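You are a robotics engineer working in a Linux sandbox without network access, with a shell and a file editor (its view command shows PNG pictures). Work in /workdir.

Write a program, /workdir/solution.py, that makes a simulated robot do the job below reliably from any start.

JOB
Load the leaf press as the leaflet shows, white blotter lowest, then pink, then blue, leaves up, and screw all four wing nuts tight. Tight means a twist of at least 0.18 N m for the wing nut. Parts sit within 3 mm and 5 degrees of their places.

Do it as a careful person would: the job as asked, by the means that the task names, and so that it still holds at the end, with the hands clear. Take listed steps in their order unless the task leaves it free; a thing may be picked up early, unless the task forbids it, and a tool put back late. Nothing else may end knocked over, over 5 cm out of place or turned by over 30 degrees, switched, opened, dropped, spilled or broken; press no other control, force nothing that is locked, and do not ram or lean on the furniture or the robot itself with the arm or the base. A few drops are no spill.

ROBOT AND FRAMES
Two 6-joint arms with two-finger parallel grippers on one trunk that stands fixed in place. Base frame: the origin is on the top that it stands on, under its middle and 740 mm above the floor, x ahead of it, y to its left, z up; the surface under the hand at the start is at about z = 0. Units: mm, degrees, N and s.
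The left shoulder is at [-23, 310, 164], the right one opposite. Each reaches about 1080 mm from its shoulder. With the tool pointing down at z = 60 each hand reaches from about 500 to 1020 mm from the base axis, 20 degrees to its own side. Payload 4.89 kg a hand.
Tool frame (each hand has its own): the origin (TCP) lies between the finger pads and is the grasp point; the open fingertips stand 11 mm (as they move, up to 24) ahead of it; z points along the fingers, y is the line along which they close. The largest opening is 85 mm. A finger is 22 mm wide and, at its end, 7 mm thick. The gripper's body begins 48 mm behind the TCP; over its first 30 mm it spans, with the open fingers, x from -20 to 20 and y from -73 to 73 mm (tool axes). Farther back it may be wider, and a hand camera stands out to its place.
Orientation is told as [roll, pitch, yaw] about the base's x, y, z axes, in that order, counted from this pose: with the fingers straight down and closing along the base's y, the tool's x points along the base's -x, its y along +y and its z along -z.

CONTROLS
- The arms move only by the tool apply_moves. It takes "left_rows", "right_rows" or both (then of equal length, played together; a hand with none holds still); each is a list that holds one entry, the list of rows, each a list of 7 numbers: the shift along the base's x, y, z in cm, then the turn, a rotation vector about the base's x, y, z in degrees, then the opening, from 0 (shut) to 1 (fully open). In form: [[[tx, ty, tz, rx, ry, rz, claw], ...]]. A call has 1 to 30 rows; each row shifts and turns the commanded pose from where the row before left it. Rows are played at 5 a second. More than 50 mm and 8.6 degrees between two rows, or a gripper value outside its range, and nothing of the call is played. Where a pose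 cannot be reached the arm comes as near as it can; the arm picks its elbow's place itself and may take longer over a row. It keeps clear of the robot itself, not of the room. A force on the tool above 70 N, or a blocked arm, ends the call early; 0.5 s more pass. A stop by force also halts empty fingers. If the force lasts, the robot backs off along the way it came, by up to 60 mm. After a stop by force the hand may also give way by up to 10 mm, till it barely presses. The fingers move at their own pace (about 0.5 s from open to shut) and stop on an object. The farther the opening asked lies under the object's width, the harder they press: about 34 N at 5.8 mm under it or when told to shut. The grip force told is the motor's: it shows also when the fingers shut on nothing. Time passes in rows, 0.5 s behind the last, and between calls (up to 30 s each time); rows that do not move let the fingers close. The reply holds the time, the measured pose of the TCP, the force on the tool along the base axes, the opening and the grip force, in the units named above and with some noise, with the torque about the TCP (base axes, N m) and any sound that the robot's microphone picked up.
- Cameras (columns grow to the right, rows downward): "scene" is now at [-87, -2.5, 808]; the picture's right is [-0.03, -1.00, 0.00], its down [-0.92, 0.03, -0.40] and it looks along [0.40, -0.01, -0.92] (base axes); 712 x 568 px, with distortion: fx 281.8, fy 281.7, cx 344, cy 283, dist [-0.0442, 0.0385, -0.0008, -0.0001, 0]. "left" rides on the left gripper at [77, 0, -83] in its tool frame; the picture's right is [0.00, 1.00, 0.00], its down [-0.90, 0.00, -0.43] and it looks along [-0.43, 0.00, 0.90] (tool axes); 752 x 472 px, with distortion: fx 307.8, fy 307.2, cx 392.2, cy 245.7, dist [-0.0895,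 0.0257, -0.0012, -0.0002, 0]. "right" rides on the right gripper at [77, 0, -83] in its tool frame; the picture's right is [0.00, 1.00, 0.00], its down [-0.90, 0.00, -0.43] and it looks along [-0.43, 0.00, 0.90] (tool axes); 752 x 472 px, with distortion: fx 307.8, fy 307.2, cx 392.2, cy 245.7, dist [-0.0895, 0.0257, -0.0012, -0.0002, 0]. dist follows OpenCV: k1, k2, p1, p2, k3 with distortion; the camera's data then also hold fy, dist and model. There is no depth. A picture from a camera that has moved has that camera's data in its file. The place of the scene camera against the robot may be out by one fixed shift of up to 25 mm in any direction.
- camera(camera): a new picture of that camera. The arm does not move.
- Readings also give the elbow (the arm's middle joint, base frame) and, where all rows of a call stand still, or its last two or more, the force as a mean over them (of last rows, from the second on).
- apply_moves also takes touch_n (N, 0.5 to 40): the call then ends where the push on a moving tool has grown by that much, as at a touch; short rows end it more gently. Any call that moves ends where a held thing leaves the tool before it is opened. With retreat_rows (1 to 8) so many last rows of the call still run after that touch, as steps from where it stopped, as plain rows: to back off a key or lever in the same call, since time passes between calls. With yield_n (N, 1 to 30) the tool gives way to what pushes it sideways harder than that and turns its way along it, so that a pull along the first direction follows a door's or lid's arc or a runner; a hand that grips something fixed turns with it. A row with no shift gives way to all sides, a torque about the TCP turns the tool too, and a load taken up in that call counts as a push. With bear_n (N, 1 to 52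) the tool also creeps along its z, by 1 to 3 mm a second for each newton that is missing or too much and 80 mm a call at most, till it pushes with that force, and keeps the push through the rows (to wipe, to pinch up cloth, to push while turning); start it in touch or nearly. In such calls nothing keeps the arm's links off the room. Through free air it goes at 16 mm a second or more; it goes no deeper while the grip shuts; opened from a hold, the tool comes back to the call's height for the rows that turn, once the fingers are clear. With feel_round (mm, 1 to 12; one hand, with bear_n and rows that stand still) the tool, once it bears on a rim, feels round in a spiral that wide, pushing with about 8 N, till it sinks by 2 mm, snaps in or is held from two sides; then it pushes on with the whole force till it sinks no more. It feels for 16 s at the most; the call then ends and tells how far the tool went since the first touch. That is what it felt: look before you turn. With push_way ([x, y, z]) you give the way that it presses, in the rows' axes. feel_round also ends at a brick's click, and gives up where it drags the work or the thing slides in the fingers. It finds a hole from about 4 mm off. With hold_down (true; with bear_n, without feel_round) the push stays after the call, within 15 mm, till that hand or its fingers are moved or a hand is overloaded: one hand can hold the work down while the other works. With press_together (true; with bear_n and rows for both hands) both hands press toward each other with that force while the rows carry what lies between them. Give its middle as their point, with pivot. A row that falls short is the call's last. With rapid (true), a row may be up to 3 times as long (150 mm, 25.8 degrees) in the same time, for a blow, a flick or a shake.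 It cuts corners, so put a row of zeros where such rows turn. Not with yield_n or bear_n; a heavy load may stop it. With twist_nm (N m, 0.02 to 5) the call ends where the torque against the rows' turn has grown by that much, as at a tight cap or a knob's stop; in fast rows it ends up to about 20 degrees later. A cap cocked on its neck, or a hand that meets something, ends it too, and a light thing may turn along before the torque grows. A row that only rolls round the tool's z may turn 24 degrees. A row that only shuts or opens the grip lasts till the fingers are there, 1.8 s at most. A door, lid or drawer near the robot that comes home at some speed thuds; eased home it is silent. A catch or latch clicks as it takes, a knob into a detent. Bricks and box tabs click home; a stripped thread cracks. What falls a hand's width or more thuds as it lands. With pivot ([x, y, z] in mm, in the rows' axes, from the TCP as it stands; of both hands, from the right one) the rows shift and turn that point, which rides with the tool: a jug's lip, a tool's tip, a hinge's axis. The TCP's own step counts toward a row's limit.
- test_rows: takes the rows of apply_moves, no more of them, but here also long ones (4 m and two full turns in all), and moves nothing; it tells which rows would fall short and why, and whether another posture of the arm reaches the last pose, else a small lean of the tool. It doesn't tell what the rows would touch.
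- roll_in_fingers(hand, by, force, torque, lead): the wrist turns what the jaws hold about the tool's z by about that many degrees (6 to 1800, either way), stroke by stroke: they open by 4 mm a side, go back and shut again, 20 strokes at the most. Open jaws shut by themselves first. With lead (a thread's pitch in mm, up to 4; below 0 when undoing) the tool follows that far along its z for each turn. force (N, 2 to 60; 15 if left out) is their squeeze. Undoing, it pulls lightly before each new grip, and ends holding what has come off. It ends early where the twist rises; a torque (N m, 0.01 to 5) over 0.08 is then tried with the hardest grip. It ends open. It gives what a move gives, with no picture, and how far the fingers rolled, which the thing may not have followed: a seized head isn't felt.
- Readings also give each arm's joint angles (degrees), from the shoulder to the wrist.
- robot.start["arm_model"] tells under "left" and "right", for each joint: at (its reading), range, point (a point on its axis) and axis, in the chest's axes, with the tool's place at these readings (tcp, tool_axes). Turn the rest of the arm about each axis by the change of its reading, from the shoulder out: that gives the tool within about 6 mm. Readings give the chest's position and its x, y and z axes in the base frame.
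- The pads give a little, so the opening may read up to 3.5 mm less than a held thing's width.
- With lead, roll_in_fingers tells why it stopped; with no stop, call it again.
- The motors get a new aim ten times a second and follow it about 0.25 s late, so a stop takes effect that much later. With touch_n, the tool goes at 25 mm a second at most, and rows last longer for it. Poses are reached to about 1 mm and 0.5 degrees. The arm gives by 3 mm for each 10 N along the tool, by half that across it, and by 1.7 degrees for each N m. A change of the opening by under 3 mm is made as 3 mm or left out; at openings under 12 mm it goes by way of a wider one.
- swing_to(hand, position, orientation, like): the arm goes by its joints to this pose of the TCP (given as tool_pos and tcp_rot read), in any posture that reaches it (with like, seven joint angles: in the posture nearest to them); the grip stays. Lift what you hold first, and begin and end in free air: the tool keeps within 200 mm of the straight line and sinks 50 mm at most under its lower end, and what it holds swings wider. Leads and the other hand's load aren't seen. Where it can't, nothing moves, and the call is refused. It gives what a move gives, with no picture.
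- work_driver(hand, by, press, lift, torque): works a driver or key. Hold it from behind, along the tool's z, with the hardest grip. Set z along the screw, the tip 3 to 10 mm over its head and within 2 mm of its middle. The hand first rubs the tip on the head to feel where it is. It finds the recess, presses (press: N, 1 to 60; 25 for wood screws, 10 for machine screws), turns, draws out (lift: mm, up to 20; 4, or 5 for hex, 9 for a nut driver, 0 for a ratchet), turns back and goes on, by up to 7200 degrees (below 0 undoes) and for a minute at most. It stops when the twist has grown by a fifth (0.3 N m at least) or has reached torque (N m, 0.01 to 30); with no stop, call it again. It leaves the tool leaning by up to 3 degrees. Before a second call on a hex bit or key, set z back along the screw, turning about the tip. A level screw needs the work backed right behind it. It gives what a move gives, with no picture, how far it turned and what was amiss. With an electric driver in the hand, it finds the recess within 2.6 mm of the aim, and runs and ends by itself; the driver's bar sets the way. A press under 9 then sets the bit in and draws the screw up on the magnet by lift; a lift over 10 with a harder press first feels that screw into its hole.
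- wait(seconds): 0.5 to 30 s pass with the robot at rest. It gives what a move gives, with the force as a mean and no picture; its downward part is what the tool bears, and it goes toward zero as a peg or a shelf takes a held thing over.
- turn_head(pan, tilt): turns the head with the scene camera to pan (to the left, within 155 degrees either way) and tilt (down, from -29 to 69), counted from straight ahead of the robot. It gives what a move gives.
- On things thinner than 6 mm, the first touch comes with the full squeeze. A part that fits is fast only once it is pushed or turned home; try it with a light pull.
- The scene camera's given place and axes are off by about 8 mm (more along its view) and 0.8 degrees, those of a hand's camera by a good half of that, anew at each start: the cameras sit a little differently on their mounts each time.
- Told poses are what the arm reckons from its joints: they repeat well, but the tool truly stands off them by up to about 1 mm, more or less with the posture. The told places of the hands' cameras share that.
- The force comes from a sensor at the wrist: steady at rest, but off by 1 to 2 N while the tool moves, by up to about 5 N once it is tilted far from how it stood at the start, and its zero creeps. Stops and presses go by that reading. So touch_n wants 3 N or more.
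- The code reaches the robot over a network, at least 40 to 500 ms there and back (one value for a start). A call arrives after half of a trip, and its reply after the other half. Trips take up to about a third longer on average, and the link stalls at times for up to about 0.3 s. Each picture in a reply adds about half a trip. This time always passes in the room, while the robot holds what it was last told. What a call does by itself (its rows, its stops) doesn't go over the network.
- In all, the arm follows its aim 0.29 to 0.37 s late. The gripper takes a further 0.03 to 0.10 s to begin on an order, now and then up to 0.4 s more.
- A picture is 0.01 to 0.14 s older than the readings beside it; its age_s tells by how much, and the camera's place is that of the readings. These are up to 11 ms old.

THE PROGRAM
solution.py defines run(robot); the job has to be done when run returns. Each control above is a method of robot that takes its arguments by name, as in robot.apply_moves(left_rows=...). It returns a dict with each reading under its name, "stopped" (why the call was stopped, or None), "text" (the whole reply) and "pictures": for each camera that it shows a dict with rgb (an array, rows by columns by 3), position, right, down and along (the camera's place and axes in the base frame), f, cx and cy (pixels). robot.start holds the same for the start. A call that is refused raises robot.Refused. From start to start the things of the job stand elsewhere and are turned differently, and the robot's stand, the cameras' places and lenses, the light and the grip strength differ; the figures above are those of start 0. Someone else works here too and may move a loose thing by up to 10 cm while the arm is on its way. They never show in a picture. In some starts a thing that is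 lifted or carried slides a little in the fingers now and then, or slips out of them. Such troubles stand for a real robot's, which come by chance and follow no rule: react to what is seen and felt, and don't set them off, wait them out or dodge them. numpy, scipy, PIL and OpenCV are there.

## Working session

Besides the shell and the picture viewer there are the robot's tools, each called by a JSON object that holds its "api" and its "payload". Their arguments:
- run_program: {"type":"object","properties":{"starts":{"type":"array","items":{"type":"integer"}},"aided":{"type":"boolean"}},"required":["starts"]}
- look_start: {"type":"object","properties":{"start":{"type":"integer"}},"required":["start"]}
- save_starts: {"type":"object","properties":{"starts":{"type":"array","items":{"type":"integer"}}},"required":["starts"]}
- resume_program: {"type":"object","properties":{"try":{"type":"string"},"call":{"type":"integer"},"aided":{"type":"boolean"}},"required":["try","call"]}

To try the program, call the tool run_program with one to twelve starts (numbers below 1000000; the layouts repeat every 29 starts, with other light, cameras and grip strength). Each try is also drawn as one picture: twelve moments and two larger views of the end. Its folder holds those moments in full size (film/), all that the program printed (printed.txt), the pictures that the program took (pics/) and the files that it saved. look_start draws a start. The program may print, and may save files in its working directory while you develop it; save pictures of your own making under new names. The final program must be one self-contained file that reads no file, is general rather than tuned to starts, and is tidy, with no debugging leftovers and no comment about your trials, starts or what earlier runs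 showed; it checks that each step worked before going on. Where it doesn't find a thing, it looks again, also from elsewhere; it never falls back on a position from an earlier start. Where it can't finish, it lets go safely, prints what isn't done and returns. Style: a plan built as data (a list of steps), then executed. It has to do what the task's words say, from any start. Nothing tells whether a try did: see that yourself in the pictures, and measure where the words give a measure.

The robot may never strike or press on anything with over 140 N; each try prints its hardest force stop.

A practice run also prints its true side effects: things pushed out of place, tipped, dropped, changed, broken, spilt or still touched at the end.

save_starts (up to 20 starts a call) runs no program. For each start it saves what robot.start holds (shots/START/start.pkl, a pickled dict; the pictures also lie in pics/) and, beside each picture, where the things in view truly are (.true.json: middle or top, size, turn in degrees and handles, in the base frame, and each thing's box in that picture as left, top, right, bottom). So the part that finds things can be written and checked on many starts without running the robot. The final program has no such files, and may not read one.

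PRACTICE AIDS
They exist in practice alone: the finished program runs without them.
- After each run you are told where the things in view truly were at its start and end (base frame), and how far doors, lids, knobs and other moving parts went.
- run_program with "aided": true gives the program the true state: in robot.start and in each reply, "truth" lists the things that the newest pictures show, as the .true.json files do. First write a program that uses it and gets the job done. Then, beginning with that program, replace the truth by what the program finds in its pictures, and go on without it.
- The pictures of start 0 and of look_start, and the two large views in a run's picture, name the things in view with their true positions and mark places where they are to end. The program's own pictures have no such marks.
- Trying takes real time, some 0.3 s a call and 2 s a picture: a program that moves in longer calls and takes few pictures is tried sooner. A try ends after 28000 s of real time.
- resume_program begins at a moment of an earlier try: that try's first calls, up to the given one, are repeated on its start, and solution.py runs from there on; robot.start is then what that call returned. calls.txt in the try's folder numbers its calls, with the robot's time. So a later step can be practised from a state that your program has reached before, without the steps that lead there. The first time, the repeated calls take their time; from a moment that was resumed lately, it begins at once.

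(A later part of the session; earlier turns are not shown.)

```bash
cd /workdir; ls; ls src dev; awk '$1>=395 && $1<=580' runs/071_start35/log.txt | cut -c1-220 | head -150
```

```text
__pycache__
dev
pics
runs
shots
solution.py
src
start0
view
dev:
build.sh
cal.py
cal_left.pkl
cal_right.pkl
d8.pkl
drop.py
e1.py
e2.py
e3.py
e4.py
e5.py
e6.py
final.py
fitcol.py
guard.py
guard2.py
hset.py
kin0.py
layouts.pkl
ld.sh
lg.sh
lib.py
mini.py
mk_truth.py
n1.py
n2.py
nut_test.py
off.py
ov.py
ov2.py
plan_test.py
py
r1.py
r2.py
r3.py
res.sh
shorts.txt
sub.py
trace.py
tri.py
truth.pkl
viz.py
wset.py
x1.py
x2.py
x3.py
x4.py
x5.py

src:
00_head.py
10_arm.py
20_motion.py
30_parts.py
40_vision.py
50_bench.py
55_planner.py
60_looking.py
70_skills.py
80_plan.py
399 p90 refit free 0.92 hover -2.3 rest 0.88
399 p90 refit free 0.59 hover -4.9 rest 0.51
399 p90 refit free 0.91 hover -2.2 rest 0.89
399 p90 refit free 0.59 hover -0.9 rest 0.53
399 p90 refit free 0.87 hover 0.3 rest 0.87
399 p90 refit free 0.90 hover -1.4 rest 0.89
399 p90 refit free 0.90 hover -2.1 rest 0.89
399 p90 refit free 0.90 hover -1.7 rest 0.90
399 p90 refit free 0.91 hover -1.9 rest 0.89
399 p90 refit free 0.91 hover -1.9 rest 0.89
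399 p90 candidate clamp batten 0.9 [8.1 -81. 5.6] yaw 20.6 tilt 1.7
402 p91 press [368.1 273.5 6.6] yaw 113.7 tilt 0.0 q 1.00 s 0.82 c 0.98
402 p91 move [8.1 -81. 5.6] yaw 20.6 tilt 1.7 right -25 False 0 2
410 p92 refit free 0.96 hover -1.9 rest 0.99
410 p92 seen 1 [7.1 -82.3 6.3] yaw 20.8 tilt 1.8 q 0.99 s 0.95 c 1.00
413 p93 refit free 0.93 hover -0.9 rest 0.89
413 p93 seen 2 [7.2 -82.1 6.] yaw 20.6 tilt 1.1 q 0.89 s 1.00 c 0.99
417 p93 gripped 22.0 16.9 [0.4 0.7 1.3] [-0.1 0.7 0.8] False
423 p94 press [366.9 272.9 6.9] yaw 113.7 tilt 0.0 q 0.98 s 0.52 c 0.79
423 p94 held [0.8 -0.5 -0. 0.1 0.1 0.1] 0.91 [-0.5 -0.5 0.1 -0.1 0.1 -0.] 0.90
426 p95 held [-0.6 0. -0. 0.1 0.1 -0.] 0.94 [-0. 0.1 0.5 -0.1 -0. 0.] 0.90
426 p95 press [366.9 272.9 6.9] yaw 113.7 tilt 0.0 q 0.91 s 0.52 c 0.79
427 p95 lined [-0.6 -0.3 -0.2] [0.2 0.2 -0.]
430 p96 held [0. -0.3 -0. 0.1 0.1 0.1] 0.86 [-0.2 -0.3 0.2 -0.1 0. 0.] 0.86
431 p96 touch [0.4 0.2 2.6] [0.7 0.9 2.7]
431 p96 sunk -0.4 drop 0.0
435 p97 placed [50.5 1.5 50.2] yaw -89.8 tilt 0.6 q 0.86 s 1.00 c 0.95
436 p97 711s saved s13
436 p97 STEP 13 place: clamp batten at (-50.0, 0.0), 44 mm up
436 p97 move [148.4 -173.6 10.6] yaw 77.4 tilt 5.8 left 0 False 0 0
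445 p98 refit free 0.71 hover 0.6 rest 0.71
445 p98 seen 1 [146.1 -172.8 7.] yaw 75.0 tilt 2.3 q 0.71 s 1.00 c 0.80
448 p99 refit free 0.62 hover -0.3 rest 0.59
448 p99 seen 2 [145.8 -172.7 6.4] yaw 75.1 tilt 1.7 q 0.59 s 1.00 c 0.78
453 p99 gripped 22.0 20.3 [-0.9 0.2 0.4] [0.1 0.1 0.1] False
458 p100 press [368.3 273.6 6.6] yaw 113.7 tilt 0.1 q 0.96 s 0.41 c 0.98
458 p100 held [0.2 0.3 -0. 0. 0.8 -0.1] 0.56 [-0.2 0.3 0.1 -0. 0.8 0.1] 0.57
461 p101 held [0.5 0.2 -0. -0. 0.5 -0.2] 0.56 [1.3 -0.2 6.9 -0. -0.9 0.2] 0.61
461 p101 press [368.2 273.5 6.7] yaw 113.7 tilt 0.1 q 0.96 s 0.52 c 0.86
461 p101 lined [0.6 0.3 0.] [-0.1 -0.2 0.1]
463 p101 touch [0. -0.2 4.4] [-0.6 0. 1.]
463 p101 sunk 24.9 drop 0.0
467 p102 press [367.9 273.6 6.6] yaw 113.8 tilt 0.1 q 0.99 s 0.40 c 0.98
467 p102 held [0.4 -0.1 0. -0. -0.1 0.1] 0.60 [1.6 -0.1 6. -0. 0.6 0.7] 0.58
470 p103 held [0.2 0.4 0. -0. 0. -0.3] 0.60 [-0. 0.4 -0.3 0. 0.3 0.3] 0.56
470 p103 press [368.1 273.4 6.8] yaw 113.8 tilt 0.1 q 0.98 s 0.46 c 0.98
473 p103 lined [-0.2 -0.7 -0.] [-0. -0.1 0.1]
475 p103 touch [-0.2 0. 4.4] [-0.8 0.3 0.9]
475 p103 sunk 24.9 drop 0.0
479 p104 press [368. 273.5 6.7] yaw 113.7 tilt 0.1 q 0.99 s 0.39 c 0.98
479 p104 held [0.2 0.1 0. -0. 0.1 0.1] 0.55 [-0.1 0.1 -0.1 0. 0.1 -0.1] 0.57
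482 p105 held [-0.7 0.3 -0. 0. 0.1 -0.4] 0.59 [0.4 0.3 0.6 0. -0.2 0.5] 0.66
482 p105 press [368. 273.4 6.8] yaw 113.7 tilt 0.1 q 0.99 s 0.46 c 0.98
484 p105 lined [0.3 0.2 -0.5] [0.1 0.3 0.2]
486 p105 touch [-0.2 0.1 4.4] [-0.8 -0.1 1.3]
486 p105 sunk 24.9 drop 0.0
490 p106 press [368.1 273.3 6.6] yaw 113.8 tilt 0.0 q 0.97 s 0.40 c 0.99
490 p106 held [-0.1 0.4 -0. -0. 0.2 -0.1] 0.51 [0.6 0.2 5.7 -0. 3.2 0.9] 0.58
493 p107 held [0.3 -0.3 0. -0. -0.4 -0.2] 0.50 [1.2 -0.7 7.3 -0. -0.5 0.4] 0.55
493 p107 press [368.1 273.3 6.7] yaw 113.8 tilt 0.0 q 0.99 s 0.46 c 0.99
493 p107 lined [-0.2 0. 0.1] [-0.3 -0.1 0.]
495 p107 touch [0. 0.1 4.3] [-0.9 -0.4 1.2]
495 p107 sunk 24.8 drop 0.0
499 p108 press [368.6 273.2 6.9] yaw 113.8 tilt 0.1 q 0.93 s 0.49 c 0.99
499 p108 held [-0.1 0. -0. 0. -0.3 -0.1] 0.54 [0.6 -0.4 7.2 -0. 0.7 0.6] 0.57
502 p109 held [-0.2 -0.3 -0. -0. -0. -0.1] 0.55 [0.5 -0.9 7.6 -0. 0.3 0.3] 0.62
502 p109 press [368.3 273.2 6.9] yaw 113.8 tilt 0.1 q 0.94 s 0.49 c 0.98
502 p109 lined [0.4 0.6 0.3] [0.3 -0.1 -0.3]
504 p109 touch [-0.1 0.1 4.] [-0.4 0.4 1.1]
504 p109 sunk 24.5 drop 0.0
508 p110 press [368. 273.4 6.7] yaw 113.8 tilt 0.0 q 0.99 s 0.56 c 0.98
508 p110 held [-0.5 -0.4 -0. -0. -0.1 0.2] 0.51 [0.6 -0.8 7. -0. 1.1 0.3] 0.61
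511 p111 held [0.3 -0.2 0. 0. 1. -0.2] 0.51 [0.6 -0.6 6.9 -0. 0.7 0.4] 0.59
511 p111 press [368.1 273.5 6.7] yaw 113.8 tilt 0.1 q 0.94 s 0.49 c 0.98
512 p111 lined [-0.6 0.2 -0.2] [0.3 0.1 0.]
514 p111 touch [-0.1 -0.2 4.3] [-0.6 0.1 0.6]
514 p111 sunk 24.8 drop 0.0
518 p112 press [368.2 273.3 6.5] yaw 113.8 tilt 0.1 q 0.99 s 0.39 c 0.99
518 p112 held [0.3 0.3 -0. -0. -0.2 -0.] 0.62 [-0. 0.3 0.3 0. 0.4 0.] 0.65
521 p113 held [-0. -0.1 -0. -0. -0.4 -0.4] 0.61 [0.6 -0.7 7.3 0. 0.7 0.5] 0.68
521 p113 press [368.2 273.4 6.6] yaw 113.8 tilt 0.1 q 0.97 s 0.46 c 0.99
521 p113 lined [-0.1 0.2 0.1] [0. 0.3 0.]
523 p113 touch [-0.1 -0.1 4.3] [-0.4 0.1 1.1]
523 p113 sunk 24.8 drop 0.0
527 p114 press [368.3 273.4 6.6] yaw 113.7 tilt 0.0 q 0.96 s 0.53 c 0.99
527 p114 held [0.4 -0.2 -0. 0. 0.5 -0.] 0.50 [0.4 -0.7 7.3 -0.1 1.3 0.5] 0.56
530 p115 held [0.2 0.1 -0. 0. -0.2 -0.3] 0.55 [0.5 -0.6 8. -0. -0.5 0.4] 0.55
530 p115 press [368.2 273.4 6.7] yaw 113.8 tilt 0.0 q 0.93 s 0.58 c 0.98
531 p115 lined [-0.2 0. -0.2] [0.1 0.1 0.1]
533 p115 touch [0.1 -0.2 4.3] [-0.2 0.1 0.8]
533 p115 sunk 24.8 drop 0.0
537 p116 press [368.2 273.3 6.6] yaw 113.8 tilt 0.0 q 0.96 s 0.40 c 1.00
537 p116 held [0. -0. -0. -0. 0.2 0.1] 0.49 [0.2 0.1 1.8 0. -1. 0.2] 0.52
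540 p117 held [0.5 -0.1 0. -0. -0. -0.3] 0.53 [0.8 -0.5 7.1 -0. 0.1 0.6] 0.55
540 p117 press [368.1 273.4 6.5] yaw 113.8 tilt 0.0 q 0.96 s 0.46 c 0.99
540 p117 lined [0.3 0.1 0.2] [0. -0.2 0.2]
542 p117 touch [-0.3 0. 4.4] [-0.6 0.5 1.1]
542 p117 sunk 24.9 drop 0.0
546 p118 press [368.4 273.3 6.7] yaw 113.8 tilt 0.1 q 1.00 s 0.49 c 0.99
546 p118 held [0.3 0.1 -0. -0. 0.1 -0.1] 0.52 [-0.6 0. 1.4 0. 0.1 0.1] 0.62
549 p119 held MOVED [-0.2 0.2 -0. -0. -0.4 -0.] 0.43 [0. -0.4 7.5 -0. 1.4 0.5] 0.57
549 p119 press [368.3 273.3 6.6] yaw 113.8 tilt 0.1 q 0.98 s 0.49 c 0.99
551 p119 lined [0.3 0.4 -0.3] [0.1 0.2 -0.2]
554 p120 held [-0.4 -0.2 0. -0. -0.4 0.] 0.63 [0.3 -0.2 0.2 0. -0.5 0.] 0.67
555 p120 touch [-0.2 -0.2 21.3] [-0.8 0.1 0.9]
555 p120 sunk 18.3 drop 0.0
559 p121 press [368.4 273.5 6.5] yaw 113.8 tilt 0.1 q 0.99 s 0.40 c 0.99
559 p121 held MOVED [0.6 -0.1 0. -0. 1. -0.5] 0.49 [0.5 0. -7. 0. -0.4 -0.5] 0.59 [-7.5 0.1 5.2 0. -2.2 0.3] 0.8252590528043692
562 p122 held [0. -0.1 0. 0. 0.1 0.5] 0.80 [0.5 0.1 -1.1 -0. 1. -0.3] 0.77
562 p122 press [368.2 273.5 6.5] yaw 113.8 tilt 0.0 q 0.95 s 0.51 c 0.91
564 p122 lined [-0.5 0. 0.1] [0.1 0. -0.]
566 p122 touch [0.1 0.1 2.3] [-0.7 -0.1 1.2]
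566 p122 sunk 22.8 drop 0.0
570 p123 press [368.4 273.5 6.7] yaw 113.8 tilt 0.1 q 0.91 s 0.57 c 0.99
570 p123 held [0.1 -0.2 0. 0. -0.4 0.6] 0.81 [0.1 -0.2 -0.4 -0. -0.1 -0.6] 0.83
573 p124 held [0.1 0. 0. 0. -0.2 -0.1] 0.80 [0.1 0. -0.6 -0. 0.3 0.] 0.87
573 p124 press [368.3 273.5 6.8] yaw 113.8 tilt 0.1 q 0.79 s 0.57 c 0.93
573 p124 lined [-0.2 -0.3 -0.2] [0. -0.1 0.1]
576 p125 held [0.1 0.5 0. -0. 0.1 -0.6] 0.86 [0.1 0.5 -0.5 0. 0.5 0.6] 0.89
577 p125 sunk -2.2 drop 0.0
```

```bash
cd /workdir; cat src/60_looking.py
```

```text
# ----------------------------------------------------------------------------------- looking

CAMERA_PLACE = np.array([77.0, 0.0, -83.0])
SIGHT_LINE = unit(np.array([-0.33, 0.0, 0.94]))     # passes the picture's middle on the side away from the fingers
SWEEPS = (([(130, 110), (350, 40), (340, 320), (330, 620), (170, 640)], 320),
          ([(80, 250), (230, 130), (420, 170), (260, 300), (420, 440), (230, 480), (380, 720), (100, 620)], 250),
          ([(120, 60), (300, 60), (180, 260), (440, 320), (260, 520), (400, 600), (160, 740)], 280))
FALSE_LEVELS = (-10.0, 10.0)    # where the table may seem to be to a camera whose true place is not yet known
SURE = 0.7              # the trust in a fit from which on it is taken for the part


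def viewpoints(rig, arm, target, distance, sway, leans=(20, 5, 35, -12)):
    """Tool poses, the handiest first, from which a hand's camera has a free view of a point that is so far aside."""
    other = rig.other(arm).capsules(rig.other(arm).joints)
    screens = [np.concatenate([a, b]) for a, b in zip(other, map(np.array, zip(*MAST)))]
    found = []
    for (rank, lean), yaw in itertools.product(enumerate(leans), range(0, 360, 20)):
        pose = pointing(yaw, lean)
        pose[:3, 3] = target - pose[:3, :3] @ (CAMERA_PLACE + distance * SIGHT_LINE + sway * Y)
        pose = rig.lifted(pose, FULL_OPENING)
        joints = arm.solve(pose)
        if joints is None or arm.clearance(joints, FULL_OPENING, other)[0][0] < 25:
            continue
        ray = np.linspace(target, apply(pose, CAMERA_PLACE), 12)
        if (segment_distance(ray, *screens[:2]) - screens[2]).min() > -5:
            found.append((60 * rank + np.abs(joints - arm.joints) @ (1, 1, 1, 1, 1, 0.5), pose))
    return [pose for _, pose in sorted(found, key=lambda entry: entry[0])]


def face_up(kind, pose):
    """A large part's pose, turned over about its length if it points down; the two look alike."""
    return pose @ kind.middle @ turn(X * 180) @ inverse(kind.middle) if kind.large and pose[2, 2] < 0 else pose


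class Scout:
    """Finds and measures things with the hands' cameras."""

    def __init__(self, rig, bench):
        self.rig, self.bench = rig, bench
        self.sweeps = itertools.cycle(SWEEPS)

    def snap(self, arm):
        return Picture(self.rig.robot.camera(camera=arm.name)["pictures"][arm.name], arm)

    def views(self, arm, target, distance, count=1, sway=0.0):
        """Pictures of a point from up to so many sides, which differ as much as they can."""
        other = self.rig.other(arm)
        if arm.held or np.linalg.norm(target - arm.root) > 1100:
            return
        self.rig.park(other, other.parking or PARK_PANS[0])
        poses, taken = viewpoints(self.rig, arm, target, distance, sway), []
        for _ in range(min(count + 4, len(poses))):
            pose = max(poses, key=lambda pose: min([gap(pose, earlier)[1] for earlier in taken], default=0))
            poses = [other for other in poses if other is not pose]
            with suppress(OutOfReach):
                self.rig.travel(arm, pose, FULL_OPENING)
                taken.append(pose)
                yield self.snap(arm)
            if len(taken) == count:
                return

    def aside(self, arm, pose, part, opening, offsets):
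        """A picture of a part from one side of a pose, taken at travelling height; None if there is no room."""
        across = unit(pose[:3, 1] * (1, 1, 0))
        other = self.rig.other(arm)
        self.rig.make_room(arm, [pose], opening)
        places = []
        for (back, side), sign in itertools.product(offsets, (1, -1)):
            place = shift(*(back * np.cross(across, Z) + sign * side * across)) @ pose
            place = self.rig.lifted(place, opening, arm.load())
            points, joints = apply(inverse(place), part.outline()), arm.solve(place)
            in_view = unit((points.mean(0) - CAMERA_PLACE) * (1, 0, 1)) @ SIGHT_LINE > 0.88
            hidden = blocked(CAMERA_PLACE, points, finger_boxes(opening)).mean()
            if joints is not None and in_view and hidden < (0.5 if part.kind.large else 0.1):
                room = arm.clearance(joints, opening, other.capsules(other.joints), load=arm.load())[0][0]
                detour = gap(arm.pose, place)[0] / 80 if arm.held else 0
                places += [(len(places) // 2 - min(room, 55) / 15 + detour, place)] if room > 5 else []
        for _, place in sorted(places, key=lambda entry: entry[0]):
            with suppress(OutOfReach):
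                self.rig.cross(arm, place, opening, 2)
                return self.snap(arm)
        return None

    # -- the table as a whole

    def sweep(self, targets, distance):
        """Pictures of the whole table; each hand takes its own half."""
        pictures = []
        for arm in sorted(self.rig.arms, key=lambda arm: arm.parking is not None):
            side = np.sign(arm.root[1])
            taken = [picture for x, y in targets
                     for picture in self.views(arm, np.array([x, side * y, 10.0]), distance)]
            if arm.grey is None and taken:
                arm.grey = np.median([picture.grey for picture in taken[:3]], 0)
            for picture in taken:
                picture.grey = picture.table_colour()
            pictures += taken
        return pictures

    def take_stock(self, pictures, wanted):
        """Enter the parts as they are laid out, the large ones first."""
        bench = self.bench
        for kind in sorted(wanted, key=lambda kind: -np.prod(kind.size)):
            found = [entry for picture in pictures
                     for entry in self.candidates(picture, kind, picture.aim(), 280, strayed=False)]
            for trust, pose, result in apart(kind, found)[:wanted[kind]]:
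                hover = bench.hover(Part(kind, pose))
                part = Part(kind, result.sightings[0].picture.raised(pose, -hover * (abs(hover) < 8)))
                log('candidate', kind.name, round(trust, 2), desc(kind, part.pose)) if trust < .8 else 0
                if trust > 0.45:
                    bench.loose.append(part)
                    bench.stands += part.stands()

    def candidates(self, picture, kind, place, reach, strayed):
        """Parts of a kind (trust, pose, fit) that a picture shows near a place and that are not yet known."""
        found = detect(picture, kind, place, reach, self.bench.levels(place, reach) if strayed else ())
        return [entry for entry in found if self.bench.admits(Part(kind, entry[1], strayed=strayed))]

    def looks_round(self, place):
        """Pictures of the table round a place, from ever more sides."""
        arms = sorted(self.rig.arms, key=lambda arm: np.linalg.norm(arm.pose[:3, 3] - place))
        for (distance, count), arm in itertools.product(((270, 3), (215, 3)), arms):
            for picture in self.views(arm, place, distance, count):
                self.bench.chart(picture)
                yield picture

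    def agreed(self, kind, place, pictures, guesses):
        """The stray part near a place, at one of the guessed poses or askew, on which two pictures agree."""
        bench = self.bench
        if kind.large:
            known = [other.outline() for other in bench.loose + bench.stack() if other.kind.colour is kind.colour]
            guesses = itertools.chain(guesses, spot_askew(pictures, kind, place, known))
        best, most = None, 0.6 if kind.large else SURE
        for guess in guesses:
            result = self.refit(Part(kind, guess), pictures)
            part = Part(kind, face_up(kind, result.pose), strayed=True)
            if result.trust() > most and bench.admits(part):
                best, most = part, result.trust()
            if most > 0.92:
                break
        log('candidate', kind.name, round(most, 2), best and desc(kind, best.pose))
        return best

    def search_round(self, kind, place, most=None):
        """Look round a place, at most so often, for a part that has strayed; tells whether it was found."""
        seen = []
        for picture in itertools.islice(self.looks_round(place), most):
            guesses = []
            for _, pose, _ in self.candidates(picture, kind, place, 170, strayed=True):
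                guesses += [pose] if all(max(gap(pose, other)) > 5 for other in guesses) else []
            for earlier, more in seen[:-3:-1]:
                if part := self.agreed(kind, place, [picture, earlier], guesses[:12] + more[:12]):
                    self.bench.loose.append(part)
                    return True
            seen.append((picture, guesses))
        return False

    def search(self, kind, place):
        """Look for a part of a kind that is missing: round a place, if one is given, then everywhere."""
        if place is None or not self.search_round(kind, place):
            found = [entry for picture in self.sweep(*next(self.sweeps))
                     for entry in self.candidates(picture, kind, picture.aim(), 280, strayed=True)]
            for _, pose, _ in apart(kind, found)[:3]:
                if self.search_round(kind, Part(kind, pose).middle(), 3):
                    break

    def find_press(self, pictures):
        found = apart(BASE, [entry for picture in pictures
                             for entry in detect(picture, BASE, picture.aim(), 280, FALSE_LEVELS)])
        if not found or found[0][0] < 0.5:
            raise Trouble("the press base was not found")
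        self.bench.press = Part(BASE, found[0][1])

    def find_press_again(self):
        """Look for the press, with what is built on it, round the place where it was."""
        press, before = self.bench.press, self.bench.press.pose
        for picture in self.looks_round(press.middle()):
            for _, pose in [*spot(picture, BASE, press.middle(), 200, 0, before[2, 3])[:3], (0, before)]:
                press.pose = nearest_half_turn(pose, before)
                if self.measure_press([picture]):
                    return
                press.pose = before
        raise Trouble("the press was not found again")

    # -- the cameras' true places

    def sight_press(self, arm):
        """Sightings of the bare press base from several sides."""
        sightings, middle = [], self.bench.press.middle()
        for picture in itertools.chain(*(self.views(arm, middle, 215, 3, sway) for sway in (90, -90))):
            found = detect(picture, BASE, middle, 150, FALSE_LEVELS)
            if found and found[0][0] > SURE:
                sightings.append(sight(picture, BASE, nearest_half_turn(found[0][1], self.bench.press.pose), 2))
        if len(sightings) < 4:
            raise Trouble(f"the {arm.name} camera did not see enough of the press base")
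        return sightings

    def calibrate(self, arm, sightings, height, doubt):
        """Solve for the camera's true place and for the press, whose top is at about that height."""
        x, y, _ = self.bench.press.pose[:3, 3]
        level = flat(x, y, height - BASE_TOP, yaw_of(self.bench.press.pose))

        def misses(step):
            return np.concatenate([s.misses(level @ nudge(step[6:]), s.picture.told @ nudge(step[:6]))
                                   for s in sightings])
        step = np.zeros(12)
        for scale in (60, 10, 2, 0.7):
            step = robust_solve(misses, step, (6, 6, 8, 1, 1, 1, 50, 50, doubt, 0.1, 0.1, 20), scale)
        if np.mean(np.abs(misses(step)) < 0.9) < 0.8:
            raise Trouble(f"the {arm.name} camera's views of the press base do not agree")
        arm.eye = nudge(step[:6])
        self.bench.press.pose = level @ nudge(step[6:])

    # -- single things

    def measure_press(self, pictures, load=None):
        """Refresh the press's pose; tells whether the pictures show it where it was."""
        boxes = [part.box(1.5) for part in self.bench.stack() + [part for part in self.bench.loose if part.strayed]]
        pictures = [picture.behind(boxes + ([load.moved(picture.tool).box(2.5)] if load else []))
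                    for picture in pictures]
        result = fit(pictures, BASE, self.bench.press.pose, (3, 3, 0.7, 0.1, 0.1, 2))
        log('press', desc(BASE, result.pose), 'q %.2f s %.2f c %.2f' % (result.quality, result.shown, result.colour))
        if result.trust(0.15) > SURE:
            x, y, z = result.pose[:3, 3]
            self.bench.press.pose = flat(x, y, z, yaw_of(result.pose))
        return result.trust(0.15) > SURE

    def refit(self, part, pictures):
        """The best fit of a loose part at about its known pose; if the pictures allow it, at rest on its support."""
        kind, first = part.kind, pictures[0]

        def attempt(pose, doubt):
            wobble = max(kind.wobble, min(tilt_of(pose), 20) / 2 * kind.large)
            spread = 3, 3, doubt, wobble, wobble, 4
            return fit(pictures, kind.look(pose), pose, spread, reaches=(10, 6, 4, 2.5, 2))
        heights, leeway = ((0,), 8) if len(pictures) == 1 else ((0, 5, -5), 2.5)
        free = max((attempt(first.raised(pose, height), 3) for pose in kind.variants(part.pose) for height in heights),
                   key=Fit.trust)
        hover = self.bench.hover(Part(kind, free.pose))
        resting = attempt(first.raised(free.pose, -hover), 0.3)
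        log('  refit', 'free %.2f hover %.1f rest %.2f' % (free.trust(), hover, resting.trust()))
        return resting if abs(hover) < leeway and resting.trust() > free.trust() - 0.12 else free

    def measure_nut(self, nut, picture, weight):
        """Refresh the turn and, with that weight, the height of a nut on its stud; tells whether it is there."""
        press = self.bench.press.pose
        best = max((fit([picture], NUT, press @ shift(z=higher) @ nut.pose @ turn(Z * yaw), (0.4, 0.4, 2, 1, 1, 8),
                        reaches=(8, 5, 3, 2)) for yaw in range(0, 180, 20) for higher in (0, 3)), key=Fit.trust)
        pose = inverse(press) @ best.pose
        log('nut', nut.pose[2, 3].round(1), pose[:3, 3], 'yaw %.0f tilt %.0f t %.2f' % (wrap(yaw_of(pose) - yaw_of(nut.pose), 180), tilt_of(pose), best.trust()))
        if best.trust() > 0.5:
            nut.pose = flat(*nut.pose[:2, 3], nut.pose[2, 3] + weight * (pose[2, 3] - nut.pose[2, 3]), yaw_of(pose))
        return best.trust() > 0.5

    def measure_held(self, arm, picture, refine=True):
        """Refresh the pose of what the hand holds; tells whether it has slid or turned in the fingers.

        The camera lies in the plane in which a part can slide, so it tells little about the way along its view.
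        """
        part, tool = arm.held, picture.tool
        level = flat(0, 0, 0, np.degrees(np.arctan2(-tool[0, 1], tool[1, 1])))
        looks = [part.kind] + [replace(WASHER, wall=1.6)] * (part.kind is WASHER)
        cock, sway, twist = part.kind.play

        def merit(result):
            return (result.quality * min(1, result.shown / 0.25)
                    - 0.004 * np.abs(result.step[[0, 1, 2, 4]]).sum())

        def attempt(axes, spread, slide=0, tip=0):
            guess = [*axes[:3, :3].T @ tool[:3, 2] * slide, 0, tip, 0]
            return max((fit([picture], look, tool @ part.pose, spread, axes, (7, 4, 2.5, 2), guess) for look in looks),
                       key=merit)
        steady = attempt(level, (1.5, 1, 0.1, cock, sway, twist))
        slid = max((attempt(tool, (0.7, 1, 8, cock, sway, twist), slide) for slide in (0, 5, -5, 10)), key=merit)
        lead = 0.1 if abs(steady.step[0]) < 1.6 else -0.1
        moved = np.linalg.norm(slid.step[:3]) > 2 and merit(slid) > merit(steady) + lead
        best = slid if moved else steady
        if merit(best) < 0.6:
            turned = max((attempt(level, (3, 1, 5, cock, 20, twist), *guess) for guess in itertools.product(
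                (0, 4, -3), (4, -4, 9, -9, 16, -16, 25, -25))), key=merit)
            best, moved = (turned, True) if merit(turned) > merit(best) + 0.25 else (best, moved)
        log('held', 'MOVED' * int(moved), steady.step, '%.2f' % merit(steady), slid.step, '%.2f' % merit(slid), *([best.step, merit(best)] if best is not slid and best is not steady else []))
        if merit(best) > part.kind.least_fit and (moved or refine):
            part.pose, part.sighted = inverse(tool) @ best.pose, merit(best) > 0.8
        return moved and merit(best) > part.kind.least_fit
```

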